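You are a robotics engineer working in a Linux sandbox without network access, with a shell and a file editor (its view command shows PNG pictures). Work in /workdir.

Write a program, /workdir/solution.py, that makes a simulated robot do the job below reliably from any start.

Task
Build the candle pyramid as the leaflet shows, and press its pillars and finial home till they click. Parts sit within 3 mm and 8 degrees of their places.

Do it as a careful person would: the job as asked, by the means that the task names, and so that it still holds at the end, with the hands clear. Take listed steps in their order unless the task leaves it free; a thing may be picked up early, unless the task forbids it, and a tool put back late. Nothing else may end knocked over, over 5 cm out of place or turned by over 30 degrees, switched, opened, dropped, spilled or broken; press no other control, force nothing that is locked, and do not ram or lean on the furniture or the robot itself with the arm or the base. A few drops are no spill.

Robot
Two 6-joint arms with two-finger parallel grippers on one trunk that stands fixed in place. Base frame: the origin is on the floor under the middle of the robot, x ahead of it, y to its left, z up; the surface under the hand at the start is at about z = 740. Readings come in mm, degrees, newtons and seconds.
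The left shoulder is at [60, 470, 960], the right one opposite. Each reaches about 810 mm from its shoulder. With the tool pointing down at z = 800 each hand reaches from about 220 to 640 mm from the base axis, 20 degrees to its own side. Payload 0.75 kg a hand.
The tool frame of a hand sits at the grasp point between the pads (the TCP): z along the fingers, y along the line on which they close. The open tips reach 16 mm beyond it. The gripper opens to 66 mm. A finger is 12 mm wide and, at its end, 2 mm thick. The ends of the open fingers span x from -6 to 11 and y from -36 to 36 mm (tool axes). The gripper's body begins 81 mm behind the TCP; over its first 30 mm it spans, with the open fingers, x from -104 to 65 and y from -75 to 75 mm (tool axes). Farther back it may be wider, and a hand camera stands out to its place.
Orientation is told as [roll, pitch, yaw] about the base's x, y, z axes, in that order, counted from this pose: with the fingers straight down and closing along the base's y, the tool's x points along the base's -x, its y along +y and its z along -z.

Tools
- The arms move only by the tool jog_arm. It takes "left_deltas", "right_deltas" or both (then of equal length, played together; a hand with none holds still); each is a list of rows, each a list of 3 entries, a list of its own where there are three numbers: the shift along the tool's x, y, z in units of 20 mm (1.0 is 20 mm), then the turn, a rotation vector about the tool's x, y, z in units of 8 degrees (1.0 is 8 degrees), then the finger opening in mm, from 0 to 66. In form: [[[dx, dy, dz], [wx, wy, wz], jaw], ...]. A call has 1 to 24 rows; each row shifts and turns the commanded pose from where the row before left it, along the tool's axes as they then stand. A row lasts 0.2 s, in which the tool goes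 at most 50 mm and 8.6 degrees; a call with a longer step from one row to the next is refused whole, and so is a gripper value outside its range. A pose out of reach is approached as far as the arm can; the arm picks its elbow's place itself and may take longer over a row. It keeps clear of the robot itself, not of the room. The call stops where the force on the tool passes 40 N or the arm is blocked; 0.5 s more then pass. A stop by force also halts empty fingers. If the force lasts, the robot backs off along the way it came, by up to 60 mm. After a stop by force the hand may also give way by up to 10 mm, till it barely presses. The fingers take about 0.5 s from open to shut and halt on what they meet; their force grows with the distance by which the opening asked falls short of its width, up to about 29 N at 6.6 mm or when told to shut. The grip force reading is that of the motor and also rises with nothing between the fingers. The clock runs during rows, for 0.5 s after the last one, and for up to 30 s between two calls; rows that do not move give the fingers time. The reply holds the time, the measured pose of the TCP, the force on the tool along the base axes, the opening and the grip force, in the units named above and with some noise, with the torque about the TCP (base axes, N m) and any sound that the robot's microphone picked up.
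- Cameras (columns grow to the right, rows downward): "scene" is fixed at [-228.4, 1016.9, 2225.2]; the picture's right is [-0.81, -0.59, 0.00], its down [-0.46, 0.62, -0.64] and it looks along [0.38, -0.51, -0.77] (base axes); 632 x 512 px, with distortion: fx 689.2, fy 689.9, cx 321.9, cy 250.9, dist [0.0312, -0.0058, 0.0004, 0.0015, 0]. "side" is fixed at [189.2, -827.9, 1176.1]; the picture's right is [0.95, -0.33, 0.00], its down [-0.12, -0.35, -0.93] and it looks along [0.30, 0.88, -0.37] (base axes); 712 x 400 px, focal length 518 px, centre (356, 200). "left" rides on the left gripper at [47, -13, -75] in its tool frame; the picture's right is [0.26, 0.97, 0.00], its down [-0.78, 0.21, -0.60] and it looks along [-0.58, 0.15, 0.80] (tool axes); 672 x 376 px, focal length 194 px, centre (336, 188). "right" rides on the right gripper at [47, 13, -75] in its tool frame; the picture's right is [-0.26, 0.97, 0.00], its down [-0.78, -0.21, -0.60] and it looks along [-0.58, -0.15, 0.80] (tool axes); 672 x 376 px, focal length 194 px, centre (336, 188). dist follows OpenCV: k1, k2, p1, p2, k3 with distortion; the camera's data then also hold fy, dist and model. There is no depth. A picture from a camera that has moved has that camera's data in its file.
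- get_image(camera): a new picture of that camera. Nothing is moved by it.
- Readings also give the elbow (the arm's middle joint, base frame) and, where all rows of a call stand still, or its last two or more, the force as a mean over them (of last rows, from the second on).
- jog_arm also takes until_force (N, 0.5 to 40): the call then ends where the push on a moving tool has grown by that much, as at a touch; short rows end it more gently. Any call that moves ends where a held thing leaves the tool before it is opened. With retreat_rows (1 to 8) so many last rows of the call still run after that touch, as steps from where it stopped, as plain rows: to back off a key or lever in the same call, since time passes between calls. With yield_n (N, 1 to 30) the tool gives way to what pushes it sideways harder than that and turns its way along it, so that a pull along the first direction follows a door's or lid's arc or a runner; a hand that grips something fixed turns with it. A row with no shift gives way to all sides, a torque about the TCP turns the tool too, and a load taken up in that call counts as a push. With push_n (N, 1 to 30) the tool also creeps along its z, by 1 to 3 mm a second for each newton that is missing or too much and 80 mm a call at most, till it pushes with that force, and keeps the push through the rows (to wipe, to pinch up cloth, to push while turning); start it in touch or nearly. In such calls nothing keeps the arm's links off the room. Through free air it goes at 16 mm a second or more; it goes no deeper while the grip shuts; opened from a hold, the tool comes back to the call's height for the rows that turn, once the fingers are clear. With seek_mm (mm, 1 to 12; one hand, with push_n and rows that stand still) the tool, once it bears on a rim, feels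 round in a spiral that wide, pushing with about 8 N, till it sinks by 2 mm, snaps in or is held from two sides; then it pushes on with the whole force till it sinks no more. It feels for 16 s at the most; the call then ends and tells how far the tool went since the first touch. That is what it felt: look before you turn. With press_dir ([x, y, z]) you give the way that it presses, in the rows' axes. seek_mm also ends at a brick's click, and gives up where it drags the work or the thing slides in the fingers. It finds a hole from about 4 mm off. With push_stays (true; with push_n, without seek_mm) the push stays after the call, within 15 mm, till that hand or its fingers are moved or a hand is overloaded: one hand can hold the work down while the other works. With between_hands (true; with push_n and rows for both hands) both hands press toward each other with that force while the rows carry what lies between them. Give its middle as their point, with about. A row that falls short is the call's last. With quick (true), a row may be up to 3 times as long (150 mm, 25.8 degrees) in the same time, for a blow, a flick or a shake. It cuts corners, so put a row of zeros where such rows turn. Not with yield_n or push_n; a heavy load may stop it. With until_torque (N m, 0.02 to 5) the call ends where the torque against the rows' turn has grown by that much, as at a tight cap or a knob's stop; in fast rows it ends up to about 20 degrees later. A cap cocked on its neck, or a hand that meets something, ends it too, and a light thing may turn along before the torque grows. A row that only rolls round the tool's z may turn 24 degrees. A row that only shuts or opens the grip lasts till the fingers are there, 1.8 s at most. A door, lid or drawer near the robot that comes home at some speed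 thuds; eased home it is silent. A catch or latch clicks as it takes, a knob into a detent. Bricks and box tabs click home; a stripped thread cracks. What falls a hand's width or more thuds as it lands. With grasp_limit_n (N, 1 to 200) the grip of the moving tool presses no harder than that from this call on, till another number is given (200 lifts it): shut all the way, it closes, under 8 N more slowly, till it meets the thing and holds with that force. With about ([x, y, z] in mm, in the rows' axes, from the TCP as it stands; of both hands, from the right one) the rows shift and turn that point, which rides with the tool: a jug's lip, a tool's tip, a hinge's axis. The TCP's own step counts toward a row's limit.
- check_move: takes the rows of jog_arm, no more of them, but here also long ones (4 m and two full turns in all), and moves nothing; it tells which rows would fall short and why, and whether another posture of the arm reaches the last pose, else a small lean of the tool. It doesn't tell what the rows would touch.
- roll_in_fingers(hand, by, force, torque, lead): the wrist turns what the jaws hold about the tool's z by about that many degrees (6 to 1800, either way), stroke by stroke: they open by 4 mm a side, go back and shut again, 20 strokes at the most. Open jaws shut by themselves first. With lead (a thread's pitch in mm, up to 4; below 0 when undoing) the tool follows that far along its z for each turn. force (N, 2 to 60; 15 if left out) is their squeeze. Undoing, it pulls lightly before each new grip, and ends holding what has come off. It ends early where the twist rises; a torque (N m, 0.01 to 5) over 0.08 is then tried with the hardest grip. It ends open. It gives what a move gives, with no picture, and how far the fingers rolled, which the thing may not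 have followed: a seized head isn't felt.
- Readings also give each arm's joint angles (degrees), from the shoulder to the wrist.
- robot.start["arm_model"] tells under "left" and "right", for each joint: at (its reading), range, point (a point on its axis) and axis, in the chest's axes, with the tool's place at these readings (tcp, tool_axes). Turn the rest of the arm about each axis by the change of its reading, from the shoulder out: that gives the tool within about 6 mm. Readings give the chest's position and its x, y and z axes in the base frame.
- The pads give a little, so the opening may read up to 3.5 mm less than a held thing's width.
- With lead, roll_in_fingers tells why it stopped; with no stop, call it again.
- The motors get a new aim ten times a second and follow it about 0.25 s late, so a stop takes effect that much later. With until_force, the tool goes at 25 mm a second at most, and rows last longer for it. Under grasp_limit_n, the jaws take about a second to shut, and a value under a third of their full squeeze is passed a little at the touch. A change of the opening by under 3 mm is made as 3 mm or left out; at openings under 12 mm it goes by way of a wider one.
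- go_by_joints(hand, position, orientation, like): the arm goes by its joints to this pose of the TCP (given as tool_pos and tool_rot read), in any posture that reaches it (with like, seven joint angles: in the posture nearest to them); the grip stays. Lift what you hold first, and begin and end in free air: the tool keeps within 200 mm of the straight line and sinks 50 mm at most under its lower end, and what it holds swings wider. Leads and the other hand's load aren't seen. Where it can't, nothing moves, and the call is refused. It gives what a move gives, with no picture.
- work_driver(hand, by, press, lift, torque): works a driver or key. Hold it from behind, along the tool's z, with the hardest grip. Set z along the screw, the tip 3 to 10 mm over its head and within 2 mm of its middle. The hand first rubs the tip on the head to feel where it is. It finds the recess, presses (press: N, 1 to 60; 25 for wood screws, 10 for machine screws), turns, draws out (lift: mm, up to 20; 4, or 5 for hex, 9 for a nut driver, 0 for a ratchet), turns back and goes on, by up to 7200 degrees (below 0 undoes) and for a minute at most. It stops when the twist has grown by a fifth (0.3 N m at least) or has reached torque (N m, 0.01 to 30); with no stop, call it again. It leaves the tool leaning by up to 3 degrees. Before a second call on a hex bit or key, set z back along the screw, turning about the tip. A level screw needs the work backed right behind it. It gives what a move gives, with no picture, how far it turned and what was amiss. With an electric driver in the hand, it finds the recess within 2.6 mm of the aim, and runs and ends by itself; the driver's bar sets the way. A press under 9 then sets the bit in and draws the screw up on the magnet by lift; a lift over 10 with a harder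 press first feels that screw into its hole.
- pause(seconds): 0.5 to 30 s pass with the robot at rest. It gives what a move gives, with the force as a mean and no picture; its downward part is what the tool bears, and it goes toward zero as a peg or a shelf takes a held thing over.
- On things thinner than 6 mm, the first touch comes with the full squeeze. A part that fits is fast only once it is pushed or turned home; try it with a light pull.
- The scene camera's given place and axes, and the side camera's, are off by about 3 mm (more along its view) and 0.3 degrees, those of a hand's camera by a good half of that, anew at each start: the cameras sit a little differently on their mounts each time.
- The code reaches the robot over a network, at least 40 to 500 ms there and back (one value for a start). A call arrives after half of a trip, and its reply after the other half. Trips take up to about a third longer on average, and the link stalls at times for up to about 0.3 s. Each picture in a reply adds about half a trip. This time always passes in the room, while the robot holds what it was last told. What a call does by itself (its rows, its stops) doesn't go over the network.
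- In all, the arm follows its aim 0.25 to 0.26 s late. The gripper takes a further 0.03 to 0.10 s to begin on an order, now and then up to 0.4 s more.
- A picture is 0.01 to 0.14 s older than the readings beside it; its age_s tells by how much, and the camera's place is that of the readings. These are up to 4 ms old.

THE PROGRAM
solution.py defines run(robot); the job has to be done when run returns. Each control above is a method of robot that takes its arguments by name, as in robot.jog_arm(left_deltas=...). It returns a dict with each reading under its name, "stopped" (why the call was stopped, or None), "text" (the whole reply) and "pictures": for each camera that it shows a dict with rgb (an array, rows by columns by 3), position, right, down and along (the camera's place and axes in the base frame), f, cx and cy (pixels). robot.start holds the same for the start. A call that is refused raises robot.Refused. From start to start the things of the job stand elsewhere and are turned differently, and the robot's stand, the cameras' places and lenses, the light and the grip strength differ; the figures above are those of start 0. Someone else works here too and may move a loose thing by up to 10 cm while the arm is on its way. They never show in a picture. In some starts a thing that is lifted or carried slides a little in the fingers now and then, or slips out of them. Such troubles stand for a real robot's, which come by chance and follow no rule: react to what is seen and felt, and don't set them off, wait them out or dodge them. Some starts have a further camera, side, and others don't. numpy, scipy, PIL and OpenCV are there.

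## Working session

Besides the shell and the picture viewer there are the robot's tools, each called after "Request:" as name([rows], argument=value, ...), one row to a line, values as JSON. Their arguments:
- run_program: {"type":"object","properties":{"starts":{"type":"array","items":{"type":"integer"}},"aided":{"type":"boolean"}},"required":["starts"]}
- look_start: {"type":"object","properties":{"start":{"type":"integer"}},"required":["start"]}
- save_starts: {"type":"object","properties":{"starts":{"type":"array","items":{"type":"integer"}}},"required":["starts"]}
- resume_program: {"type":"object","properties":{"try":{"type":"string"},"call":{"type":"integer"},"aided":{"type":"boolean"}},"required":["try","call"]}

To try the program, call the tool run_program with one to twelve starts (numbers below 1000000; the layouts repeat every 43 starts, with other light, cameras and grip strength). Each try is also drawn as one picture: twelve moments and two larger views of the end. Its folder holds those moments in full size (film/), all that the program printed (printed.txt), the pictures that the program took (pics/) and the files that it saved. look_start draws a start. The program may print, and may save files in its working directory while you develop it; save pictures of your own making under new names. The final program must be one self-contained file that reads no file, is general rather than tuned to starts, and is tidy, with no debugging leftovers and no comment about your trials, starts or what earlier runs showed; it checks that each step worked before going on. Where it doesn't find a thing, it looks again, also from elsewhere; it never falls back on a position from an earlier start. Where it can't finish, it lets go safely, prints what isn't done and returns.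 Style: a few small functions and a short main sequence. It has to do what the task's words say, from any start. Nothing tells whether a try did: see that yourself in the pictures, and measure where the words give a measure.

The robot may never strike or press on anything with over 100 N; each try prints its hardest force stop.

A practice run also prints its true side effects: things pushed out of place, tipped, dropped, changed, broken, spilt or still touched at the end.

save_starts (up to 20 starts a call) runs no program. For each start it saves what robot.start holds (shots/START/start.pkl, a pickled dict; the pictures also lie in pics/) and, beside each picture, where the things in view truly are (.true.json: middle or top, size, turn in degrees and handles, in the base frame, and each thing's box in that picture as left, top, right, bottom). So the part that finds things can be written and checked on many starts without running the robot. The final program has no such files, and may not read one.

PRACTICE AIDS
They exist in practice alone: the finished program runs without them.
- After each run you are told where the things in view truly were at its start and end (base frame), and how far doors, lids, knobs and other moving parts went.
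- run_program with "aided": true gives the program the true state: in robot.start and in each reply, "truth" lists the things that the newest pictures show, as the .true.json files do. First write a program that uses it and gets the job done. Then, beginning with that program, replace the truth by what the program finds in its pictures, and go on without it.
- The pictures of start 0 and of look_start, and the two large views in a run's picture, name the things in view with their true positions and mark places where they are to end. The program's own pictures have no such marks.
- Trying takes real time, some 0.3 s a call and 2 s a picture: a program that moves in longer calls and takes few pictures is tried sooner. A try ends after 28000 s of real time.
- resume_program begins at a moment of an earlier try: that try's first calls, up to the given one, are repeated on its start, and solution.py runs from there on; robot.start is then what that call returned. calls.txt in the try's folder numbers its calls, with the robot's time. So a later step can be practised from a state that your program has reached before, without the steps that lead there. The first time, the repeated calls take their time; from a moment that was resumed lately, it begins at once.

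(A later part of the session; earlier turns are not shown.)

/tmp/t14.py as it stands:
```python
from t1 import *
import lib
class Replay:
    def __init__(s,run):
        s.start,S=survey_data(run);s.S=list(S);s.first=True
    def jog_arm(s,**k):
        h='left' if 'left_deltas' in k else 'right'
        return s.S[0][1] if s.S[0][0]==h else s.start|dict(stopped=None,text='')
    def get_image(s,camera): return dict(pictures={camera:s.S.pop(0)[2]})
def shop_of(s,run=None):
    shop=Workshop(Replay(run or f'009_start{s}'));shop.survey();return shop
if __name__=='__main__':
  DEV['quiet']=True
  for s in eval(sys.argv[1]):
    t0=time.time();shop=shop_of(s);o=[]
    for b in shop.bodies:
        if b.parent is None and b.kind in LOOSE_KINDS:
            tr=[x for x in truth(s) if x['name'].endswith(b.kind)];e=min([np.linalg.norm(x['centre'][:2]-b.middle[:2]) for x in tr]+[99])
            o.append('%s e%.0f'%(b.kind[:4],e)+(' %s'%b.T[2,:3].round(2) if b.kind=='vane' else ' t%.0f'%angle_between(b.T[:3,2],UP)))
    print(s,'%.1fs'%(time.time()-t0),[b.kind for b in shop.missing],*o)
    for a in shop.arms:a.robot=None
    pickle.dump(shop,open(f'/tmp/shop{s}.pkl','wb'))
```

```bash
cd /workdir; cat src/p5_arm.py src/p6_fit.py
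```

```text
# ---------------------------------------------------------------- arms

SHOULDERS = {"left": (60, 470, 960), "right": (60, -470, 960)}
JOINT_LOW = np.array([-120, -95, 8, -168, 16, -168])
JOINT_HIGH = np.array([120, 64, 168, 168, 120, 168])
JOINT_AXES = (2, 1, 1, 0, 1, 0)
UPPER_ARM, FOREARM, HAND = (60, 0, 300), 300, 199.7
ARM_MODEL_ERROR = (0.25, 0.25, 0.25, 0.07, 0.07, 0.07)


def joint_frames(q):
    """The frames of the six joints and of the tool, seen from the shoulder."""
    links = (turn("z", q[0]), turn("y", q[1]), shift(*UPPER_ARM) @ turn("y", q[2] - 90),
             shift(FOREARM) @ turn("x", q[3]), turn("y", q[4]), turn("x", q[5]), shift(HAND) @ turn("y", 90))
    return list(itertools.accumulate(links, np.matmul))


def joint_jacobian(q):
    """The tool's step (mm and degrees) per degree of each joint."""
    *frames, tool = joint_frames(q)
    axes = np.array([F[:3, k] for F, k in zip(frames, JOINT_AXES)])
    levers = tool[:3, 3] - np.array(frames)[:, :3, 3]
    return np.c_[np.radians(np.cross(axes, levers)), axes].T


def joint_solution(T):
    """Joints for tool poses seen from the shoulder, with the wrist bent down (nan: out of reach)."""
    x, y, z = np.moveaxis(T[..., :3, 3] - HAND * T[..., :3, 2], -1, 0)
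    upper, offset = math.hypot(*UPPER_ARM), math.atan2(UPPER_ARM[0], UPPER_ARM[2])
    waist, reach = np.arctan2(y, x), np.sqrt(x * x + y * y + z * z)
    with np.errstate(invalid="ignore"):
        lift = np.arccos((upper ** 2 + reach ** 2 - FOREARM ** 2) / (2 * upper * reach))
        elbow = np.arccos((reach ** 2 - upper ** 2 - FOREARM ** 2) / (2 * upper * FOREARM)) + offset
    shoulder = np.arctan2(np.hypot(x, y), z) - lift - offset
    slope = shoulder + elbow
    along = np.stack([np.cos(waist) * np.sin(slope), np.sin(waist) * np.sin(slope), np.cos(slope)], -1)
    across = np.stack([-np.sin(waist), np.cos(waist), 0 * waist], -1)
    M = np.stack([along, across, np.cross(along, across)], -2) @ T[..., :3, :3]
    wrist = [np.arctan2(M[..., 1, 2], -M[..., 2, 2]), np.arccos(np.clip(M[..., 0, 2], -1, 1)),
             np.arctan2(M[..., 0, 1], -M[..., 0, 0])]
    return np.degrees(np.stack([waist, shoulder, elbow, *wrist], -1))


def friction_band(q):
    """Middle and half width of the band by which the motors' aim leads the joints (degrees)."""
    _, _, elbow, wrist, pitch, _, tool = joint_frames(q)
    levers = np.array([elbow[:3, 3], wrist[:3, 3] - elbow[:3, 3], 80 * tool[:3, 2]])
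    loads = np.cross(UP, levers) / 100
    shoulder_load, elbow_load = np.array([[1, 0.8, 0.3], [0, 0.8, 0.3]]) @ loads @ elbow[:3, 1]
    middle = [0, -0.27 * shoulder_load, -0.15 * elbow_load, -0.6 * loads[2] @ wrist[:3, 0], 0, 0]
    return np.array(middle), np.array([0.14, 0.19 * max(shoulder_load, 1.5), 0.42, 0.1, 0.22, 0.07])


def rows_between(poses, openings):
    """The rows of jog_arm that lead through these tool poses."""
    steps = [step_between(np.eye(4), inverse(A) @ B) for A, B in zip(poses, poses[1:])]
    return [[(s[:3] / 20).tolist(), (s[3:] / 8).tolist(), float(w)] for s, w in zip(steps, openings)]


class Linkage(Node):
    """The six joints, whose unknowns are the offsets of their readings."""

    def __init__(self, parent):
        super().__init__(np.eye(4), parent)
        self.q, self.offsets = np.zeros(6), np.zeros(6)

    def spread(self):
        return self.parent.spread() @ joint_jacobian(self.q + self.offsets)

    def correct(self, step):
        self.offsets = self.offsets + step
        self.local = joint_frames(self.q + self.offsets)[-1]


class Arm:
    """An arm with its gripper and camera. Joint values are readings; poses are estimates of the true ones."""

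    def __init__(self, robot, side, belief):
        self.robot, self.side, self.belief = robot, side, belief
        self.stand = belief.reset(Node(shift(*SHOULDERS[side])), (5, 5, 5, 0.4, 0.4, 0.4))
        self.linkage = belief.reset(Linkage(self.stand), (0.7, 0.5, 0.5, 3, 3, 3))
        self.tool = belief.reset(Node(np.eye(4), self.linkage), ARM_MODEL_ERROR)
        self.mounts = [inverse(self.read_pose(robot.start)) @ camera_pose(robot.start["pictures"][side])]
        self.camera = belief.reset(Node(self.mounts[0], self.tool), (1.3, 1.3, 1.3, 0.2, 0.2, 0.2))
        self.fingers = [Body(kind, np.eye(4), self.tool) for kind in ("finger", "other finger")]
        self.read(robot.start)
        self.opening, self.gain, self.held = 66.0, 1.0, None
        self.heading, self.trim = np.zeros(6), np.zeros((2, 6))
        self.aim, self.astray = self.q + friction_band(self.q)[0], False

    @property
    def q(self):
        return self.linkage.q

    def read_pose(self, reply):
        spin = Rotation.from_euler("xyz", reply[self.side + "_tool_rot"], degrees=True).as_matrix()
        return pose(reply[self.side + "_tool_pos"], spin * [-1, 1, -1])

    def read(self, reply):
        self.width, self.force = reply[self.side + "_width"], np.array(reply[self.side + "_contact_force"])
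        for finger, sign in zip(self.fingers, (1, -1)):
            finger.local = shift(0, sign * self.width / 2)
        self.reading = self.read_pose(reply)
        self.take_pose(self.reading)

    def take_pose(self, T):
        self.assume(joint_solution(inverse(shift(*SHOULDERS[self.side])) @ T))

    def assume(self, q):
        self.belief.fade(self.tool, math.exp(-(np.linalg.norm(q - self.q) + 1) / 25), ARM_MODEL_ERROR)
        self.linkage.q = q
        self.linkage.correct(np.zeros(6))

    def pose_at(self, q):
        return self.stand.T @ joint_frames(q + self.linkage.offsets)[-1] @ self.tool.local

    def joints_for(self, T):
        return joint_solution(inverse(self.stand.T) @ T @ inverse(self.tool.local)) - self.linkage.offsets

    def lead(self, q):
        """By how much the aim has to lead the joints, given the way in which each last moved."""
        middle, half = friction_band(q)
        return middle + self.heading * half + np.where(self.heading > 0, *self.trim)

    def follow(self, path, speed=230.0, free=True, **stops):
        """Go through joint waypoints at about this speed (mm/s), allowing for the joints' friction."""
        aims, points = [self.aim], [self.q, *path]
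            self.heading = np.where(np.abs(b - a) > 0.012, np.sign(b - a), self.heading)
            aims += [a + self.lead(a), b + self.lead(b)]
        reply = self.jog(paced(aims, speed), **stops)
        if free and not reply["stopped"] and self.astray:
            log("  astray", self.q - points[-1])  #dev
            self.aim, self.astray = self.aim + self.q - points[-1], False
        elif free and not reply["stopped"]:
            self.trim += np.clip(points[-1] - self.q, -0.3, 0.3) * np.where(self.heading > 0, [[0.35], [0.2]], [[0.2], [0.35]])
        return reply

    def jog(self, aims, **options):
        """Send the motors through these aims, one row each."""
        for k in range(0, len(aims), 24):
            poses = [joint_frames(q)[-1] for q in [self.aim, *aims[k:k + 24]]]
            rows = rows_between(poses, [self.opening] * 24)
            reply = self.robot.jog_arm(**{self.side + "_deltas": rows}, **options)
            self.aim = aims[k:k + 24][-1]
            self.read(reply)
            if reply["stopped"] or "out of reach" in reply["text"]:
                self.resync()
                break
        return reply

    def resync(self):
        """After a call that has moved the motors' aim by itself: take it to lie at the joints."""
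        self.aim, self.astray = self.q + friction_band(self.q)[0], True

    def set_opening(self, opening, rows=2):
        self.opening = opening
        return self.jog([self.aim] * rows)

    def picture(self):
        picture = self.robot.get_image(camera=self.side)["pictures"][self.side]
        self.mounts.append(inverse(self.reading) @ camera_pose(picture))
        mount = nudged(self.mounts[0], np.mean([step_between(self.mounts[0], M) for M in self.mounts], 0))
        self.take_pose(camera_pose(picture) @ inverse(mount))
        return picture

    def view(self, picture, q):
        """The view of a picture that was taken at these joints."""
        view = View(picture, self.gain)
        view.arm, view.q = self, q
        return self.place(view)

    def place(self, view):
        """Give a view the pose that is now believed for it, with the fingers and what they hold."""
        now = self.tool.T
        then = self.pose_at(view.q) @ inverse(now)
        view.T = then @ self.camera.T
        view.hand = [Body(body.kind, then @ body.T) for body in self.fingers + [self.held] if body]
        return view


def paced(points, speed, swing=7.8):
    """Joint values, one per row, along straight joint paths through the points, with a soft start and end."""
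    dense = np.vstack([points[0]] + [np.linspace(a, b, 2 + int(np.abs(b - a).max() / 6))[1:]
                                     for a, b in zip(points, points[1:])])
    poses = [joint_frames(q)[-1] for q in dense]
    steps = np.array([step_between(A, B) for A, B in zip(poses, poses[1:])])
    effort = np.max([np.linalg.norm(steps[:, :3], axis=1) / (0.2 * speed), np.linalg.norm(steps[:, 3:], axis=1) / swing,
                     np.abs(np.diff(dense, axis=0)).max(1) / 12], 0)
    ends = np.r_[0, np.cumsum(effort + 1e-6)]
    count = math.ceil(ends[-1] + 1)
    shares = np.r_[0.5, np.ones(count - 2), 0.5]
    at = np.cumsum(shares) / shares.sum() * ends[-1]
    return list(np.array([np.interp(at, ends, column) for column in dense.T]).T)


# ---------------------------------------------------------------- fitting the model to pictures

def normal_equations(J, miss, trust, sigma, body, depth):
    """Information on a body's step from its edges, capped by what its shape's errors allow."""
    weight = trust / np.maximum(sigma, 0.9) ** 2
    H, g = (J.T * weight) @ J, (J.T * weight) @ miss
    error = 0.08 + 0.0006 * depth + 0.001 * body.shape.radius
    cap = np.linalg.inv(np.eye(6) + H * np.repeat([error, math.degrees(error / body.shape.radius)], 3) ** 2)
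    return cap @ H, cap @ g


def usable_edges(view, bodies, wanted):
    """The wanted bodies' edges; of the fingers only the ends, whose shape is known well."""
    edges = Edges(view, bodies, [bodies.index(body) for body in wanted])
    for body in wanted:
        if body.kind.endswith("finger"):
            edges.keep((edges.body != bodies.index(body)) | (apply(inverse(body.T), edges.points)[:, 2] > -22))
    return edges


def refine(belief, view, camera, bodies, wanted):
    """Correct all estimated poses till the wanted bodies' edges match the view."""
    total, H = np.zeros(len(belief.P)), 0 * belief.P
    for shrink in (1.0, 0.45, 0.2, 0.09, 0.04):
        view.T = camera.T
        edges = usable_edges(view, bodies, wanted)
        sigma, groups = np.zeros(len(edges.uv)), []
        for i in np.unique(edges.body):
            body, rows = bodies[i], edges.body == i
            G = belief.sensitivity(body, body.middle) - belief.sensitivity(camera, body.middle)
            J = edges.jacobian(view, body.middle)[rows]
            sigma[rows] = np.clip(1.3 * shrink * np.sqrt((J @ (G @ belief.P @ G.T) * J).sum(1).mean()), 0.8, 16)
            groups.append((body, rows, G, J, edges.depth[rows].mean()))
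        if not groups:
            return
        offset, strength = edges.evidence(view, np.maximum(sigma / 3, 1))
        step = np.zeros(len(total))
        for narrow in (1.0, 0.8, 0.65, 0.5):
            H, g = 0 * belief.P, 0 * total
            for body, rows, G, J, depth in groups:
                width = np.maximum(narrow * sigma[rows], 0.7)
                miss, trust = soft_match(offset[rows], strength[rows], J @ (G @ step), width)
                A, b = normal_equations(J, miss, trust, width, body, depth)
                H, g = H + G.T @ A @ G, g + G.T @ b
            step += np.linalg.solve(np.eye(len(g)) + belief.P @ H, belief.P @ g - total - step)
        belief.correct(step)
        total += step
        if sigma.max() < 1.2 and shrink < 1:
            break
    P = np.linalg.solve(np.eye(len(H)) + belief.P @ H, belief.P)
    belief.P, view.T = (P + P.T) / 2, camera.T


def matches(view, bodies, wanted):
    """For each wanted body: how many edge points should be visible, and the share that the view bears out."""
    edges = usable_edges(view, bodies, wanted)
    if not len(edges.uv):
        return {body: (0, 0.0) for body in wanted}
    trust = soft_match(*edges.evidence(view), np.zeros(len(edges.uv)), 0.8)[1]
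    rows = {body: edges.body == bodies.index(body) for body in wanted}
    return {body: (own.sum(), trust[own].sum() / max(own.sum(), 1)) for body, own in rows.items()}


def fit_alone(body, views, others, sigmas=(3.0, 1.6, 0.9)):
    """Fit one body to several views whose poses are taken as true; returns the share of edges borne out."""
    prior = np.diag(1 / np.array([3, 3, 1.5, 5, 5, 7]) ** 2)
    for sigma in sigmas:
        edges = [(Edges(view, [body] + others + view.hand, [0]), view) for view in views]
        parts = [(*e.evidence(view), e.jacobian(view, body.middle)) for e, view in edges if len(e.uv)]
        if not parts:
            return 0.0
        offset, strength, J = (np.concatenate(column) for column in zip(*parts))
        step = np.zeros(6)
        for width in np.geomspace(sigma, max(sigma / 2, 0.7), 5):
            miss, trust = soft_match(offset, strength, J @ step, width)
            step += np.linalg.solve((J.T * trust) @ J + prior, (J.T * trust) @ miss - prior @ step)
        body.local = nudged(body.local @ shift(*body.shape.middle), step) @ shift(*-body.shape.middle)
    return trust.sum() / (len(trust) + 10)


# ---------------------------------------------------------------- searching the table

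SUPPORTS = {"left board": 8.0, "right board": 8.0, "base": DISC}
CELL, LEVEL = 4.0, 7.0
SEARCH_AREA = (200, 740, -660, 640)
RESTS = {
    "base": [UP], "left board": [UP], "right board": [UP], "leaflet": [UP],
    "turntable": [UP, (0.38, 0, 0.92)], "hub": [UP, (0.25, 0, 0.97)], "yoke": [UP],
    "fir": [UP, (1, 0, -0.14)], "toadstool": [UP, (1, 0, 0.21)], "snowman": [UP, (1, 0, -0.1)],
    "finial": [UP, (1, 0, 0)], "candle": [UP, (1, 0, 0)], "pillar": [(1, 0, 0)], "spindle": [(1, 0, 0.09)],
    "vane": [(0.16, 0.99, 0), (0, 0.83, -0.55), (0.16, -0.99, 0.02), (0, -0.83, 0.55)],
}
PERIODS = {"base": 180, "turntable": 120, "hub": 60}
TWINS = {"vane": shift(0, 0, 19) @ turn("x", 180), "finial": shift(0, 0, 44) @ turn("x", 180),
         "candle": shift(0, 0, 67) @ turn("x", 180), "pillar": shift(0, 0, 127) @ turn("x", 180)}
GOOD_FIT = 0.45
SQUARED = ("left board", "right board", "leaflet")


def floor_heights(bodies, xy):
    """The height of the table, a board or the base's disc at these places."""
    heights = np.full(len(xy), TABLE_Z)
    for body in bodies:
        if body.kind in SUPPORTS:
            T, (normals, offsets) = body.T, body.shape.planes[0]
            over = ((xy - T[:2, 3]) @ T[:2, :2] @ normals[2:, :2].T < offsets[2:]).all(1)
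            heights[over] = TABLE_Z + SUPPORTS[body.kind]
    return heights


def resting_poses(kind):
    """The poses in which a thing may rest on the plane z = 0, with its middle over the origin."""
    shape, poses = SHAPES[kind], []
    for up in RESTS[kind]:
        T = pose(np.zeros(3), Rotation.align_vectors([UP], [up])[0].as_matrix())
        T = shift(*-apply(T, shape.middle)[:2], -apply(T, shape.vertices)[:, 2].min()) @ T
        upright = np.array_equal(up, UP)
        yaws = range(-15, 16, 3) if kind in SQUARED else [0] if upright and kind != "yoke" else range(0, 360, 10)
        poses += [turn("z", yaw) @ T for yaw in yaws]
    return poses


class Sweep:
    """For a grid of points over the table: how clearly the views show each colour there, unexplained."""

    def __init__(self, views, bodies, area=SEARCH_AREA, levels=9):
        self.xy = np.moveaxis(np.mgrid[area[0]:area[1]:CELL, area[2]:area[3]:CELL], 0, -1)
        self.size = self.xy.shape[:2]
        self.allowed = np.ones(self.size, bool)
        self.floor = floor_heights(bodies, self.xy.reshape(-1, 2))
        ground = np.c_[self.xy.reshape(-1, 2), self.floor].astype(np.float32)
        self.news, weights = np.zeros((levels, len(ground), BLACK + 1), np.float32), np.full((levels, len(ground)), 0.3)
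        for view in views:
            fit, painted = COLOUR_FIT[view.code.ravel()], view.paint(bodies).reshape(-1, 1)
            expected = np.take_along_axis(fit, painted, 1)
            news, free = fit - expected, (view.paint(view.hand).ravel() == TABLE) & (painted[:, 0] <= WOOD)
            news[:, TABLE] = expected[:, 0]
            for level in range(levels):
                points = apply(inverse(view.T), ground + UP * LEVEL * (level + 0.5))
                uv = view.pixels(points)
                seen = np.flatnonzero(view.inside(uv) & (points[:, 2] > 20))
                pixel = np.round(uv[seen]).astype(int) @ [1, view.size[0]]
                weight = free[pixel] * np.minimum(300 ** 2 / (points[seen] ** 2).sum(1), 1.5)
                self.news[level, seen] += news[pixel] * weight[:, None].astype(np.float32)
                weights[level, seen] += weight
        self.news /= weights[..., None]

    def erase(self, body):
        """Take the evidence around a body as explained."""
        cells = np.round((apply(body.T, body.shape.skin(CELL)[0])[:, :2] - self.xy[0, 0]) / CELL).astype(int)
        taken = np.zeros(self.size, np.uint8)
        taken[tuple(np.clip(cells, 0, np.array(self.size) - 1).T)] = 1
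        self.news[:, cv2.dilate(taken, np.ones((3, 3))).ravel() > 0, TABLE + 1:] = 0

    def locate(self, kind, views, others):
        """The thing of this kind that the views bear out, or None."""
        tried = []
        for count in (4, 12):
            guesses = self.guesses(kind, count)[len(tried):]
            tried += guesses
            body, score = best_fit(kind, guesses, views, others)
            if score > 0.3 and kind in TWINS:
                twin = best_fit(kind, [body.T @ TWINS[kind]], views, others)
                body, score = max((body, score), twin, key=lambda fit: fit[1])
            if score > GOOD_FIT:
                self.erase(body)
                return body
        return None

    def table_outline(self):
        """The convex outline of the area in which the views show the table and the known bodies."""
        known = cv2.blur(self.news[0, :, TABLE].reshape(self.size), (5, 5)) > 0.55
        _, labels, stats, _ = cv2.connectedComponentsWithStats(known.astype(np.uint8))
        return cv2.convexHull(self.xy[labels == 1 + stats[1:, cv2.CC_STAT_AREA].argmax()].astype(np.float32))[:, 0]

    def guesses(self, kind, count):
        """The best few resting poses of a thing, with its middle over an allowed cell."""
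        shape = SHAPES[kind]
        points, colours = shape.skin(shape.radius / 9)
        used, colours = np.unique(colours, return_inverse=True)
        news = self.news[..., used].reshape(len(self.news), *self.size, -1)
        width = int(min(np.median(np.ptp(shape.vertices, axis=0)), 60) / CELL) | 1
        around = np.array([cv2.blur(np.maximum(level, 0), (2 * width + 1,) * 2) for level in news])
        news = (news - 0.6 * around.reshape(news.shape)).reshape(len(news), -1, len(used))
        main = news[..., np.bincount(colours).argmax()].max(0).reshape(self.size)
        cells = np.argsort(-cv2.blur(main, (int(shape.radius / CELL) | 1,) * 2).ravel() - 10 * self.allowed.ravel())[:1500]
        found = []
        for T in resting_poses(kind):
            at = apply(T, points)
            pick = np.flatnonzero(at[:, 2] < LEVEL * len(news))
            pick = pick[::len(pick) // 90 + 1]
            spots = np.stack(np.divmod(cells, self.size[1]), -1)[:, None] + np.round(at[pick, :2] / CELL).astype(int)
            index = np.clip(spots, 0, np.array(self.size) - 1) @ [self.size[1], 1]
            score = news[(at[pick, 2] / LEVEL).astype(int), index, colours[pick]].mean(1)
            found += [(score[k], cells[k], T) for k in np.argsort(-score)[:count * 4]]
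        best = []
        for _, cell, T in sorted(found, key=lambda guess: -guess[0])[:300]:
            T = shift(*self.xy.reshape(-1, 2)[cell], self.floor[cell]) @ T
            if len(best) < count and not any(alike(kind, T, other) for other in best):
                best.append(T)
        return best


def depth_inside(outline, xy):
    """How far points lie inside a convex outline."""
    inward = unit(np.roll(outline, -1, 0) - outline)[:, ::-1] * [-1, 1]
    return (xy @ inward.T - (inward * outline).sum(1)).min(-1)


def alike(kind, A, B):
    """Whether two poses of a thing are so close that a fit would bring them together."""
    shape = SHAPES[kind]
    apart = np.linalg.norm(apply(A, shape.middle) - apply(B, shape.middle))
    axes = (0, 2) if kind == "vane" else (2,)
    return apart < 8 + shape.radius / 4 and all(angle_between(A[:3, k], B[:3, k]) < 28 for k in axes)


def best_views(views, point, count):
    """The views that show a point best."""
    def worth(view):
        around = view.project(point + 12 * np.vstack([np.eye(3), -np.eye(3)]))
        free = view.inside(around, 4) & (view.cast(around, view.hand)[1] < 0)
        return free.mean() / np.linalg.norm(point - view.T[:3, 3]) * (apply(inverse(view.T), point)[2] > 0)
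    ranked = sorted(((worth(view), k) for k, view in enumerate(views)), reverse=True)
    return [views[k] for value, k in ranked[:count] if value > 0.3 * ranked[0][0]]


def colour_share(body, views, others):
    """The share of a body's visible surface that has its colour, where the other bodies don't account for that."""
    points = apply(body.T, body.shape.skin(body.shape.radius / 10)[0])
    total, count = 0.0, 5
    for view in views:
        uv = view.project(points)
        uv = uv[view.inside(uv)]
        _, owner, colour, _ = view.cast(uv, [body] + others + view.hand)
        uv, colour = uv[owner == 0], colour[owner == 0]
        total += (view.agreement(uv, colour) - 0.7 * view.agreement(uv, view.cast(uv, others)[2])).sum()
        count += len(uv)
    return total / count


def best_yaw(body, views):
    """The turn about its own axis at which a body's cups, sockets or slots show best."""
    points, colours = body.shape.skin(2.5)
    detail = colours != np.bincount(colours).argmax()

    def shown(yaw):
        at = apply(body.T @ turn("z", yaw), points[detail])
        return sum(view.agreement(view.project(at), colours[detail]).sum() for view in views)
    return max(range(-PERIODS[body.kind] // 2, PERIODS[body.kind] // 2, 3), key=shown)


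def best_fit(kind, guesses, views, others):
    """Fit each guessed pose to the views; returns the best body and its score."""
    best = (None, -1.0)
    for T in guesses:
        body = Body(kind, T)
        chosen = best_views(views, body.middle, 4)
        score = fit_alone(body, chosen, others)
        if kind in PERIODS:
            body.local = body.local @ turn("z", best_yaw(body, chosen))
            score = fit_alone(body, chosen, others)
        score = math.sqrt(score * max(colour_share(body, chosen, others), 0))
        best = max(best, (body, score), key=lambda fit: fit[1])
    return best
```

```bash
cd /workdir; cat src/p7_plan.py src/p8_shop.py
```

```text
# ---------------------------------------------------------------- planning grasps and paths

PLATFORM_EDGE, PLATFORM_TOP = 180.0, 840.0
FULL_TURN = range(0, 360, 15)
CLEAR_ENOUGH = 12.0


@functools.cache
def hand_shape(opening):
    return Shape(SOLIDS["palm"] + copies(SOLIDS["finger"], [shift(0, opening / 2)])
                 + copies(SOLIDS["other finger"], [shift(0, -opening / 2)]))


def coarse_skin(shape):
    return shape.skin(2.5 + 2.5 * (shape.radius // 100))[0]


class Obstacles:
    """The table, the robot's platform and the surfaces of some bodies."""

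    def __init__(self, bodies):
        skins = [apply(body.T, coarse_skin(body.shape)) for body in bodies]
        self.points = np.vstack([np.zeros((0, 3)), *skins]).T.astype(np.float32, order="C")
        self.supports = [Body(body.kind, body.T) for body in bodies if body.kind in SUPPORTS]

    def distance(self, shape, T):
        """How far a shape at this pose is from the bodies, up to a limit."""
        local = (T[:3, :3].T.astype(np.float32) @ self.points).T - (T[:3, 3] @ T[:3, :3]).astype(np.float32)
        return shape.gaps(local, 22).min(initial=22)

    def clearance(self, shape, T):
        """How far a shape at this pose is from everything, up to a limit."""
        corners = apply(T, shape.vertices)
        floor = (corners[:, 2] - floor_heights(self.supports, corners[:, :2])).min()
        platform = np.maximum(corners[:, 0] - PLATFORM_EDGE, corners[:, 2] - PLATFORM_TOP).min()
        return min(self.distance(shape, T), floor, platform - 10)


def strain(q):
    """The cost of postures: it grows toward the ends of the joints' ranges and is infinite beyond them."""
    room = np.minimum(q - JOINT_LOW, JOINT_HIGH - q)
    upper, fore = np.radians(q[..., 1]), np.radians(q[..., 1] + q[..., 2])
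    reach = UPPER_ARM[0] * np.cos(upper) + UPPER_ARM[2] * np.sin(upper) + FOREARM * np.sin(fore)
    cost = (np.maximum(1 - room / [10, 10, 30, 40, 22, 40], 0) ** 2).sum(-1) * 2 + np.maximum(220 - reach, 0) / 20
    cost += (q[..., 3] / 150) ** 2 + (q[..., 5] / 200) ** 2
    return np.where((room > 0).all(-1) & (reach > 150), cost, np.inf)


def tightness(clearance):
    """The cost of passing things this closely."""
    return np.inf if clearance < 0.8 else 6 / clearance - 0.5 if clearance < CLEAR_ENOUGH else 0.0


def cheapest(costs, extra, tries):
    """A low cost and its index. The slow extra cost is worked out for the likeliest options only."""
    best = (np.inf, None)
    for tried, k in enumerate(np.argsort(costs)):
        if not costs[k] < best[0] - 0.2 or (tried >= tries and best[1] is not None):
            break
        best = min(best, (costs[k] + extra(k), k), key=lambda option: option[0])
    return best


class Grip:
    """A way to hold a part: the tool's pose in the part's frame, the width there and a cost."""

    def __init__(self, place, lean, width, cost=0.0, depth=7.0):
        self.T = place @ turn("y", 180 - lean) @ shift(0, 0, -depth)
        self.width, self.cost, self.depth = width, cost, depth
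        self.opening = min(round(width + 14), 66)


def round_grips(*holds):
    """Grips from all leans at (height, width, cost) on a round part; the camera should see its foot."""
    return [Grip(shift(0, 0, z), lean, width, cost + abs(lean - 28) / 40, depth)
            for z, width, cost in holds for depth in (7, 12) for lean in range(-64, 69, 4)]


def vane_grips():
    faces = [Grip(shift(x, 0, 11) @ turn("z", flip), lean, 5, abs(abs(lean) - 15) / 40 + abs(x - 8) / 10, 8)
             for x in (8, 16) for flip in (0, 180) for lean in range(-48, 49, 6)]
    edges = [Grip(shift(17, side * y, 9.2) @ turn("x", -90 * side) @ turn("z", flip), lean, 18.3, 2 + y / 3, 14)
             for side in (1, -1) for flip in (0, 180) for y in (0, 1.5) for lean in range(-42, 43, 6)]
    return faces + edges


GRIPS = {
    "base": [Grip(shift(0, 0, 26) @ turn("z", yaw), lean, 21.4, abs(lean - 20) / 40, 11)
             for yaw in range(0, 180, 12) for lean in range(10, 46, 5)],
    "turntable": round_grips((35, 15.2, 0)),
    "fir": round_grips((34, 18.2, 0), (21, 22, 0.5)),
    "toadstool": round_grips((34, 24, 0.3), (22, 16, 0)),
    "snowman": round_grips((20, 22, 0.2), (36, 16.5, 0.2)),
    "candle": round_grips((52, 13.8, 0), (40, 13.8, 0.3)),
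    "pillar": round_grips((103, 16, 0)),
    "spindle": round_grips((130, 7.4, 0.3), (114, 14.4, 0)),
    "yoke": [Grip(shift(x, 0, 5.5), lean, 16, abs(lean - 20) / 40, 10) for x in (-22, 22) for lean in range(-44, 45, 4)],
    "hub": round_grips((11, 54.2, 0)),
    "vane": vane_grips(),
    "finial": round_grips((32.5, 14.8, 0), (19, 10.2, 0.3)),
}
SYMMETRY = {kind: np.array([turn("z", yaw) for yaw in {"vane": [0], "yoke": [0, 180], "base": [0, 180]}.get(kind, FULL_TURN)]) for kind in GRIPS}
ENTRY = {"base": 0, "turntable": 13, "fir": 9, "toadstool": 9, "snowman": 9, "candle": 14, "pillar": 13, "yoke": 11.5,
         "spindle": 102, "hub": 16, "vane": 14, "finial": 9}
BACK_OFF, LIFT, HOVER = 35.0, 32.0, 20.0


def exits(T, lift=LIFT):
    """Where the tool stands before it closes in on a pose, and after it has lifted a part from there."""
    return T @ shift(0, 0, -BACK_OFF), shift(0, 0, lift) @ T


def visit_strain(arm, T, lift):
    return strain(arm.joints_for(np.array([T, *exits(T, lift)]))).max(0)


def visit_tightness(grip, part, at, T, obstacles):
    """The cost of reaching a part that stands at a pose with the tool at T, and of lifting it out."""
    before, above = exits(T)
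    opened, shut = hand_shape(grip.opening), hand_shape(round(grip.width))
    least = opened.gaps(apply(inverse(T) @ at, coarse_skin(part.shape))).min() + 4
    for shape, stop in ((opened, T), (opened, T @ shift(0, 0, -BACK_OFF / 2)), (opened, before), (shut, above)):
        if least > 0.8:
            least = min(least, obstacles.clearance(shape, stop))
    return tightness(least)


def plan_transfer(arms, part, seats, obstacles, grips=None):
    """The best arm, grip (as the tool's pose in the part's frame) and end pose for taking a part to a seat."""
    grips, turns = grips or GRIPS[part.kind], SYMMETRY[part.kind]
    ends = np.concatenate([seat @ turns for seat in seats])
    options = []
    for arm, grip in itertools.product(arms, grips):
        picks, places = part.T @ turns @ grip.T, ends @ grip.T
        options.append((arm, grip, picks, places, visit_strain(arm, picks, LIFT),
                        visit_strain(arm, places, ENTRY[part.kind] + HOVER)))
    chosen = {}

    def extra(k):
        arm, grip, picks, places, pick_costs, place_costs = options[k]
        pick_cost, i = cheapest(pick_costs, lambda i: visit_tightness(grip, part, part.T, picks[i], obstacles), 6)
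        if i is None:
            return np.inf
        place_cost, j = cheapest(place_costs, lambda j: visit_tightness(grip, part, ends[j], places[j], obstacles), 6)
        if j is not None:
            chosen[k] = arm, grip, turns[i] @ grip.T, ends[j] @ inverse(turns[i])
        return pick_cost + place_cost - pick_costs.min() - place_costs.min()
    cost, k = cheapest([option[1].cost + option[4].min() + option[5].min() for option in options], extra, 24)
    return (cost, *chosen[k]) if k is not None else None


def raised(arm, q, height):
    """Joints for the tool's pose at q raised by this much, drawn toward the shoulder where it has to be."""
    T = shift(0, 0, height) @ arm.pose_at(q)
    inward = unit((arm.stand.T[:3, 3] - T[:3, 3]) * [1, 1, 0])
    options = [arm.joints_for(shift(*inward * way) @ T) for way in (0, 20, 40, 70, 100, -30)]
    return next((joints for joints in options if np.isfinite(strain(joints))), None)


def path_slack(arm, points, obstacles):
    """By how much a joint path is clearer of things than it should be: 20 mm, less near its ends."""
    loads = [(hand_shape(round(arm.opening if arm.held is None else arm.width)), np.eye(4))]
    if arm.held:
        loads.append((arm.held.shape, arm.held.local))
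    poses = [arm.pose_at(q) for q in [points[0], *paced(points, 70, 4)]]

    def clearance(T):
        return min(obstacles.clearance(shape, T @ offset) for shape, offset in loads)
    ends = [(T[:3, 3], clearance(T) - 2) for T in (poses[0], poses[-1])]
    slack = np.inf
    for k in sorted(range(len(poses)), key=lambda k: k % 4):
        needed = min(20, *(gap + 0.2 * np.linalg.norm(poses[k][:3, 3] - end) for end, gap in ends))
        slack = min(slack, clearance(poses[k]) - needed)
        if slack < -12:
            break
    return slack


def plan_path(arm, goal, obstacles):
    """Joint waypoints to a goal that keep the hand and its load clear of things, or None."""
    heights = (0, 30, 70, 120, 180)
    starts, goals = ([raised(arm, q, height) if height else q for height in heights] for q in (arm.q, goal))
    best = (-6.0, None)
    for i, j in sorted(itertools.product(range(len(heights)), repeat=2), key=sum):
        if starts[i] is not None and goals[j] is not None:
            path = [starts[i]][:i] + [goals[j]][:j] + [goal]
            best = max(best, (path_slack(arm, [arm.q, *path], obstacles), path), key=lambda option: option[0])
            if best[0] >= 0:
                break
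    return best[1]


# ---------------------------------------------------------------- the workshop

LOOSE_KINDS = ["base", "turntable", "hub"] + ["vane"] * 6 + ["fir", "toadstool", "snowman", "finial"]
ON_STANDS = {
    "right board": [("candle", shift(*at)) for at in CANDLE_STANDS] + [("pillar", shift(*at)) for at in PILLAR_STANDS]
    + [("spindle", shift(*SPINDLE_STAND))],
    "left board": [("yoke", shift(0, 0, 8))],
}
SURVEY = [(370, 155, 945, -15, -10), (330, 165, 945, -30, 0), (500, 240, 945, -100, -35),
          (550, 430, 950, -105, -20), (385, 570, 945, -90, 25), (315, 550, 945, -65, 50)]
PARKED = (300, 500, 990, -20, 10)
FLAT = (10, 10, 0.05, 0.02, 0.02, 3)
SEEN, BORNE_OUT = 18, 0.27


class Trouble(Exception):
    """A step that didn't work out."""


def own_side(arm, x, y, z, heading, tilt):
    """The tool pose that is given for the left arm, mirrored for the right one."""
    sign = 1 if arm.side == "left" else -1
    return tool_pose(x, sign * y, z, sign * heading, tilt)


def laid_flat(T):
    return shift(*T[:2, 3], TABLE_Z) @ turn("z", bearing(T[:3, 0]))


class Workshop:
    """The two arms, and what is known of the things on the table."""

    def __init__(self, robot):
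        self.belief = Belief()
        self.arms = [Arm(robot, side, self.belief) for side in ("right", "left")]
        self.things = [Body(kind, np.eye(4)) for kind in LOOSE_KINDS]
        self.missing = list(self.things)
        self.outline = None

    @property
    def bodies(self):
        """The things whose places are known."""
        return [body for body in self.things if not any(link in self.missing for link in body.lineage())]

    def all(self, kind):
        return [body for body in self.things if body.kind == kind]

    def one(self, kind):
        return self.all(kind)[0]

    def obstacles(self, *without):
        """All known things but these, and what sits on them."""
        return Obstacles([body for body in self.bodies if not any(link in without for link in body.lineage())])

    def settle(self, body, parent, T, sigma, frame=None):
        """Take a thing to be at this pose, on this parent."""
        self.belief.attach(body, parent, T, sigma, frame)
        if body in self.missing:
            self.missing.remove(body)
        if body not in self.things:
            self.things.append(body)
        return body

    def lose(self, body):
        body.local, body.parent = body.T, None
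        if body not in self.missing:
            self.missing.append(body)

    def travel(self, arm, T, opening=None):
        """Move a hand to a pose round the known things, after the other one has got out of the way."""
        for other in self.arms:
            if other is not arm and abs(other.tool.T[1, 3]) < 420:
                self.go(other, own_side(other, *PARKED))
        if opening is not None:
            arm.opening = opening
        self.go(arm, T)

    def go(self, arm, T):
        goal = arm.joints_for(T)
        path = plan_path(arm, goal, self.obstacles(arm.held)) if np.isfinite(goal).all() else None
        if path is None:
            raise Trouble("no free way")
        stopped = arm.follow(path)["stopped"]
        if stopped:
            raise Trouble(stopped)

    def fit(self, view, wanted):
        """Correct the belief by a view of these bodies; returns how well it shows each of them."""
        arm, bodies = view.arm, self.bodies + view.arm.fingers
        refine(self.belief, view, arm.camera, bodies, wanted)
        return matches(view, bodies, wanted)

    def look(self, arm):
        """Take a picture and correct the belief by the things that are where they were thought to be."""
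        view = arm.view(arm.picture(), arm.q)
        wanted = [body for body in self.bodies if body.kind != "leaflet"
                  and np.linalg.norm(body.middle - view.T[:3, 3]) < 300 + body.shape.radius] + arm.fingers
        saved = self.belief.save()
        view.scores = self.fit(view, wanted)
        doubted = [body for body, (count, share) in view.scores.items() if count >= SEEN and share < BORNE_OUT]
        if doubted:
            self.belief.restore(saved)
            self.fit(view, [body for body in wanted if body not in doubted])
            view.scores = matches(view, self.bodies + arm.fingers, wanted)
        dev_look(self, arm, view, doubted)  #dev
        return view

    def confirm(self, view, body, sigma, frame=None):
        """Whether a view shows a body, if need be by letting it have moved within these spreads."""
        count, share = view.scores.get(body, (0, 0.0))
        if count < SEEN or share > 0.42:
            return True
        saved = self.belief.save()
        self.belief.loosen(body, sigma, frame)
        family = [other for other in self.bodies if body in other.lineage()]
        scores = self.fit(view, family)
        log("confirm", body.kind, count, round(share, 2), "->", scores[body][0], round(scores[body][1], 2))  #dev
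        if scores[body][1] > max(share + 0.08, 0.36):
            view.scores.update(scores)
            return True
        self.belief.restore(saved)
        return share > BORNE_OUT

    def survey(self):
        """Look over the table with both hands, calibrate the arms and find the things."""
        right, left = self.arms
        left.follow([left.joints_for(own_side(left, 330, 260, 1000, -30, 0))])
        views = []
        for arm in self.arms:
            shots = []
            for stop in SURVEY:
                arm.follow([arm.joints_for(own_side(arm, *stop))])
                shots.append((arm.picture(), arm.q))
            arm.gain = table_gain([picture for picture, _ in shots])
            views += [arm.view(*shot) for shot in shots]
        for arm in self.arms:
            self.find_board(arm, [view for view in views if view.arm is arm])
        self.outline = Sweep(self.placed(views), self.bodies, (100, 900, -900, 900), 1).table_outline()
        self.search([view for view in views if view.arm is left], (200, 800, -300, 340), ["base"])
        for view in views[::-1]:
            own = self.one(view.arm.side + " board")
            self.refit(view, [body for body in self.bodies if own not in body.lineage()])
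        self.find_leaflet(self.placed(views))
        self.find_standing_vanes(views)
        self.search(views)

    def refit(self, view, wanted):
        """Correct the belief by an earlier view."""
        now = view.arm.q
        view.arm.assume(view.q)
        scores = self.fit(view, wanted)
        view.arm.assume(now)
        return scores

    @staticmethod
    def placed(views):
        return [view.arm.place(view) for view in views]

    def find_board(self, arm, views):
        """Find the board on an arm's side, and calibrate the arm on it."""
        kind = arm.side + " board"
        area = (200, 780, 0, 640) if arm.side == "left" else (200, 780, -660, 0)
        board = Body(kind, np.eye(4))
        stands = [(Body(part, at, board), at) for part, at in ON_STANDS[kind]]
        for body in [board] + [part for part, _ in stands]:
            self.settle(body, body.parent, body.T, (0.4, 0.4, 0.1, 0.7, 0.7, 0.5))
        saved = self.belief.save()
        for T in Sweep(views, [], area, 3).guesses(kind, 4):
            self.belief.restore(saved)
            self.settle(board, None, T, np.multiply(FLAT, (2, 2, 1, 1, 1, 1.7)))
            scores = [self.refit(view, [board] + [part for part, _ in stands] + arm.fingers)[board] for view in views]
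            log(kind, [round(share, 2) for _, share in scores])  #dev
            if np.median([share for _, share in scores]) > 0.33:
                return
        raise Trouble(f"the {kind} isn't in sight")

    def find_leaflet(self, views):
        guesses = Sweep(views, self.bodies, (520, 920, -350, 400)).guesses("leaflet", 2)
        leaflet = best_fit("leaflet", guesses, views, self.bodies)[0]
        self.things.append(leaflet)

    def find_standing_vanes(self, views):
        board = self.one("left board")
        for vane, stand in zip(self.all("vane"), VANE_STANDS):
            found, score = best_fit("vane", [board.T @ stand], views, self.bodies)
            if score > GOOD_FIT and np.abs(step_between(board.T @ stand, found.T)).max() < 6:
                self.settle(vane, board, board.T @ stand, (1, 0.5, 0.3, 2, 2, 2))

    def on_table(self, xy, margin):
        """Whether places lie on the table, in front of the leaflet."""
        free = depth_inside(self.outline, xy) > margin
        for leaflet in self.all("leaflet"):
            x, y = np.moveaxis((xy - leaflet.T[:2, 3]) @ leaflet.T[:2, :2], -1, 0)
            free &= (x < -margin) | (np.abs(y) > 215 + margin)
        return free

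    def search(self, views, area=SEARCH_AREA, kinds=None):
        """Look for the missing things in these views."""
        sweep = Sweep(self.placed(views), self.bodies, area)
        for body in [body for body in self.missing if kinds is None or body.kind in kinds]:
            sweep.allowed = self.on_table(sweep.xy, 80 if body.kind == "base" else 0)
            found = sweep.locate(body.kind, views, self.bodies)
            log("found", body.kind, found and found.middle.round(), found and found.T[2, :3].round(2))  #dev
            if found and body.kind in SUPPORTS:
                self.settle(body, None, laid_flat(found.T), FLAT)
            elif found:
                self.settle(body, None, found.T, (2.5, 2.5, 1, 3, 3, 3), shift(*found.middle))
```

```bash
cd /workdir; cat src/p9_skills.py rec.py; cat /tmp/mock.py
```

```text
# ---------------------------------------------------------------- picking and placing

NUDGE = (5, 5, 2, 8, 8, 8)
IN_HAND = (0.8, 0.3, 0.8, 1.2, 2.5, 1.2)
SLIP = (4, 0.4, 6, 3, 12, 3)


def slide(arm, T, speed=120.0, **options):
    """Move the tool along a straight line."""
    step = step_between(arm.tool.T, T)
    shares = np.linspace(0, 1, 2 + int(np.linalg.norm(step[:3]) / 15))[1:]
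    path = [arm.joints_for(nudged(arm.tool.T, share * step)) for share in shares]
    if not np.isfinite(path).all():
        raise Trouble("out of reach")
    reply = arm.follow(path, speed, **options)
    dev_slide(arm, T, path)  #dev
    return reply


def pick(shop, arm, part, grip, hold):
    """Close in on a part under the camera's eye, grip it and lift it."""
    shop.travel(arm, exits(part.T @ hold)[0], grip.opening)
    for distance in (16, 0):
        view = shop.look(arm)
        log("  pick", part.kind, view.scores.get(part), step_between(arm.tool.T, part.T @ hold))  #dev
        if not shop.confirm(view, part, NUDGE, shift(*part.middle)):
            shop.lose(part)
            slide(arm, arm.tool.T @ shift(0, 0, distance - 16))
            raise Trouble("it isn't where it was")
        slide(arm, part.T @ hold @ shift(0, 0, -distance))
    log("  close", step_between(np.eye(4), inverse(arm.tool.T) @ part.T @ hold))  #dev
    arm.set_opening(0)
    log("  width", arm.width, grip.width)  #dev
    if abs(arm.width + 1 - grip.width) > 3.5:
        arm.set_opening(grip.opening)
        slide(arm, exits(arm.tool.T)[0])
        raise Trouble("the grip missed")
    pads = arm.tool.T @ shift(0, 0, grip.depth)
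    aside = (inverse(arm.tool.T) @ part.T @ hold @ shift(0, 0, grip.depth))[1, 3]
    shop.settle(part, arm.tool, shift(*-aside * pads[:3, 1]) @ part.T, IN_HAND, pads)
    arm.held, arm.pads = part, shift(0, 0, grip.depth)
    slide(arm, shift(0, 0, LIFT if part.kind != "base" else 12) @ arm.tool.T, 90, free=False)


def watch(shop, arm):
    """Look at the held part, and follow it if it has slid in the fingers."""
    part, pads = arm.held, arm.tool.T @ arm.pads
    shop.belief.loosen(part, np.multiply(IN_HAND, 0.2), pads)
    before = part.local
    view = shop.look(arm)
    if arm.width < 1.5 or not shop.confirm(view, part, SLIP, pads):
        arm.held = None
        shop.lose(part)
        raise Trouble("it slipped out of the fingers")
    log("  held", view.scores.get(part), step_between(before @ shift(*part.shape.middle), part.local @ shift(*part.shape.middle)), arm.width)  #dev
    return view


def put(shop, arm, part, parent, seat, opening):
    """Bring the held part over its seat, lower it in and let go."""
    def target(height):
        return shift(0, 0, height) @ (parent.T if parent else np.eye(4)) @ seat

    def tool_at(height):
        return target(height) @ inverse(part.local)

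    def miss():
        return step_between(target(0), part.T)
    entry = ENTRY[part.kind]
    shop.travel(arm, tool_at(entry + HOVER))
    watch(shop, arm)
    log("  hover", miss())  #dev
    for height in (9, 4, 2.5, 1.5):
        slide(arm, tool_at(entry + height), 80)
        log("  aimed", miss())  #dev
        watch(shop, arm)
        log("  hover", miss())  #dev
        if height < 5 and np.linalg.norm(miss()[:2]) < 0.4:
            break
    if part.kind == "spindle":
        for height in (80, 30, 23):
            slide(arm, tool_at(height), 60, free=False)
            log("  aimed", miss())  #dev
            watch(shop, arm)
            log("  hover", miss())  #dev
            if miss()[2] > height + 10:
                reply = arm.jog([arm.aim] * 2, push_n=8, seek_mm=4, press_dir=(-arm.tool.T[2, :3]).tolist())
                arm.resync()
                log("  sought", miss(), arm.force)  #dev
        entry = 20
    slide(arm, tool_at(-5), 40, free=False)
    log("  down", miss(), arm.force)  #dev
    watch(shop, arm)
    log("  seen", miss())  #dev
    down = (-arm.tool.T[2, :3]).tolist()
    if miss()[2] > 0.6 * entry > 0:
        reply = arm.jog([arm.aim] * 2, push_n=8, seek_mm=4, press_dir=down)
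        arm.resync()
        log("  sought", miss(), arm.force)  #dev
        watch(shop, arm)
        log("  seen", miss())  #dev
    if part.kind in ("pillar", "finial"):
        reply = arm.jog([arm.aim] * 12, push_n=28, press_dir=down)
        arm.resync()
        log("  pushed", miss(), arm.force)  #dev
        watch(shop, arm)
        log("  seen", miss())  #dev
    T = part.T
    arm.set_opening(opening)
    log("  opened", step_between(T @ inverse(part.local), arm.tool.T))  #dev
    arm.held = None
    shop.settle(part, parent, T if parent else laid_flat(T), (0.7, 0.7, 1, 2, 2, 2) if parent else np.multiply(FLAT, 0.3))
    for link in parent.lineage() if parent else []:
        shop.belief.loosen(link, (0.5, 0.5, 0, 0, 0, 0.5) if link.kind == "base" else (0.2, 0.2, 0.1, 0.3, 0.3, 3))
    slide(arm, exits(arm.tool.T)[0])
    view = shop.look(arm)
    shop.confirm(view, part, NUDGE, shift(*part.middle))
    log("PUT", part.kind, view.scores.get(part), miss(), "base", step_between(np.eye(4), shop.one("base").T)[[0, 1, 5]])  #dev


def transfer(shop, part, parent, seats):
    """Take a part to the best of some seats, which are given in the parent's frame."""
    frame = parent.T if parent else np.eye(4)
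    plan = plan_transfer(shop.arms, part, [frame @ seat for seat in seats], shop.obstacles(part))
    if plan is None:
        raise Trouble("no grip that would do")
    cost, arm, grip, hold, end = plan
    log("PLAN", part.kind, arm.side, round(cost, 2), "grip", inverse(grip.T @ shift(0, 0, grip.depth))[:3, 3], grip.T[:3, 2], grip.depth, "q", arm.joints_for(part.T @ hold).round(), arm.joints_for(end @ hold).round())  #dev
    pick(shop, arm, part, grip, hold)
    watch(shop, arm)
    put(shop, arm, part, parent, inverse(frame) @ end, grip.opening)


def base_spots(shop):
    """Poses for the base that both arms reach well, and that are clear of the other things."""
    xy = np.mgrid[330:600:6, -120:140:6].reshape(2, -1).T
    xy = xy[shop.on_table(xy, 102)]
    cost = sum((np.maximum(np.linalg.norm(xy - SHOULDERS[side][:2], axis=1) - easy, 0) / 50) ** 2
               for side, easy in (("left", 520), ("right", 560)))
    for body in shop.bodies:
        if body.kind != "base":
            gap = np.linalg.norm(xy[:, None] - apply(body.T, body.shape.skin(8)[0])[:, :2], axis=2).min(1) - 98
            cost += np.where(gap < 8, 100, 0 if body.kind in SUPPORTS else np.maximum(60 - gap, 0) / 20)
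    return [shift(*xy[cost.argmin()], TABLE_Z) @ turn("z", yaw) for yaw in (-45, -33, -57)]


def free_seats(shop, parent, seats):
    taken = [body.local[:2, 3] for body in shop.things if body.parent is parent]
    return [seat for seat in seats if all(np.linalg.norm(seat[:2, 3] - at) > 8 for at in taken)]


def build(shop):
    base, turntable, spindle, hub = (shop.one(kind) for kind in ("base", "turntable", "spindle", "hub"))
    steps = [(base, None, base_spots(shop)), (turntable, base, [shift(0, 0, DISC)])]
    steps += [(shop.one(kind), turntable, [shift(0, 0, PLATE) @ at]) for kind, at in zip(("fir", "toadstool", "snowman"), FIGURE_SOCKETS)]
    steps += [(candle, base, [shift(*at, DISC) for at in CUPS]) for candle in shop.all("candle")]
    steps += [(pillar, base, [shift(*at, DISC) for at in PILLAR_SOCKETS]) for pillar in shop.all("pillar")]
    steps += [(shop.one("yoke"), base, [shift(0, 0, 130.7)]), (spindle, turntable, [shift(0, 0, PLATE)]), (hub, spindle, [shift(0, 0, 121.7)])]
    steps += [(vane, hub, [shift(0, 0, 19) @ slot for slot in SLOTS]) for vane in shop.all("vane")[::-1]]
    steps += [(shop.one("finial"), hub, [shift(0, 0, 19)])]
    for k, (part, parent, seats) in enumerate(steps):
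        if dev_step(shop, k):  #dev
            continue  #dev
        for attempt in range(2):
            try:
                transfer(shop, part, parent, free_seats(shop, parent, seats) if len(seats) > 3 else seats)
                break
            except Trouble as trouble:
                log("TROUBLE", part.kind, trouble)  #dev
                for arm in shop.arms:
                    if arm.held:
                        return
                if part in shop.missing:
                    break
import pickle,time,os,sys
class Rec:
    """records every call to log.pk"""
    def __init__(s,robot):
        s.robot=robot;s.start=robot.start;s.Refused=robot.Refused;s.f=open('log.pk','wb');s.n=0;s.t=robot.start.get('t',0);s.t0=time.time();s.put(dict(name='start',reply=dict(robot.start)))
        s.out=open('out.txt','w')
    def put(s,x): pickle.dump(x,s.f);s.f.flush()
    def pr(s,*a): print('[%d %.0f %.0f]'%(s.n,s.t,time.time()-s.t0),*a,file=s.out,flush=True)
    def note(s,**k): s.put(dict(name='note',n=s.n,**k))
    def __getattr__(s,name):
        def call(**k):
            try: r=getattr(s.robot,name)(**k)
            except s.Refused as e:
                s.pr('REFUSED',name,e);s.put(dict(name=name,args=k,refused=str(e)));raise
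            s.n+=1;s.t=r.get('t',s.t);s.put(dict(name=name,args=k,reply=dict(r),n=s.n))
            x=[l for l in r['text'].split('\n') if not l.startswith(('left_','right_','chest','t:','left joints','right joints'))]
            if name!='get_image' and (x or r['stopped']): s.pr('>>',r['stopped'],*x)
            return r
        return call
def records(run):
    f=open(f'/workdir/runs/{run}/log.pk','rb')
    while 1:
        try: yield pickle.load(f)
        except (EOFError,pickle.UnpicklingError): return
from t14 import *
class Mock:
    """kinematic robot: follows its command exactly"""
    def __init__(s,shop):
        s.shop=shop;s.cmd={a.side:joint_frames(a.aim)[-1] for a in shop.arms};s.t=0;s.calls=0;s.w=66;s.want=20
    def jog_arm(s,**k):
        a=[a for a in s.shop.arms if a.side+'_deltas' in k][0];h=a.side
        for d,w,o in k[h+'_deltas']:
            assert np.linalg.norm(d)<=2.5 and np.linalg.norm(w)*8<=8.6,(d,w)
            s.cmd[h]=s.cmd[h]@nudged(np.eye(4),np.r_[np.array(d)*20,np.array(w)*8]);s.t+=.2
        s.t+=.8;s.calls+=1;q=joint_solution(s.cmd[h]);q=q-a.lead(q);T=shift(*SHOULDERS[h])@joint_frames(q)[-1]
        return {h+'_tool_pos':T[:3,3],h+'_tool_rot':Rotation.from_matrix(T[:3,:3]*[-1,1,-1]).as_euler('xyz',degrees=True),h+'_width':o if o else s.want-1,h+'_contact_force':[0,0,0],'stopped':None,'text':''}
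class V: scores={}
def mockshop(s):
    shop=pickle.load(open(f'/tmp/shop{s}.pkl','rb'));M=Mock(shop)
    for a in shop.arms:
        a.robot=M;a.astray=False;a.assume(a.joints_for(own_side(a,*SURVEY[-1])));a.aim=a.q+a.lead(a.q);M.cmd[a.side]=joint_frames(a.aim)[-1];a.trim*=0
    def look(arm): M.t+=.7;return V()
    shop.look=look
    return shop,M
_pick=lib.pick
def pk(shop,arm,part,grip,hold): arm.robot.want=grip.width;return _pick(shop,arm,part,grip,hold)
lib.G['pick']=pk
if __name__=='__main__':
    keep=sys.argv[2].split(',')
    def lg(*a):
        if a[0] in keep: print('%.1f'%(time.time()-t0),*a)
    lib.G['log']=lg
    for s in eval(sys.argv[1]):
        shop,M=mockshop(s);t0=time.time();build(shop);print('==',s,'cpu %.0f sim %.0f calls %d'%(time.time()-t0,M.t,M.calls),shop.one('base').T[:2,3])
```

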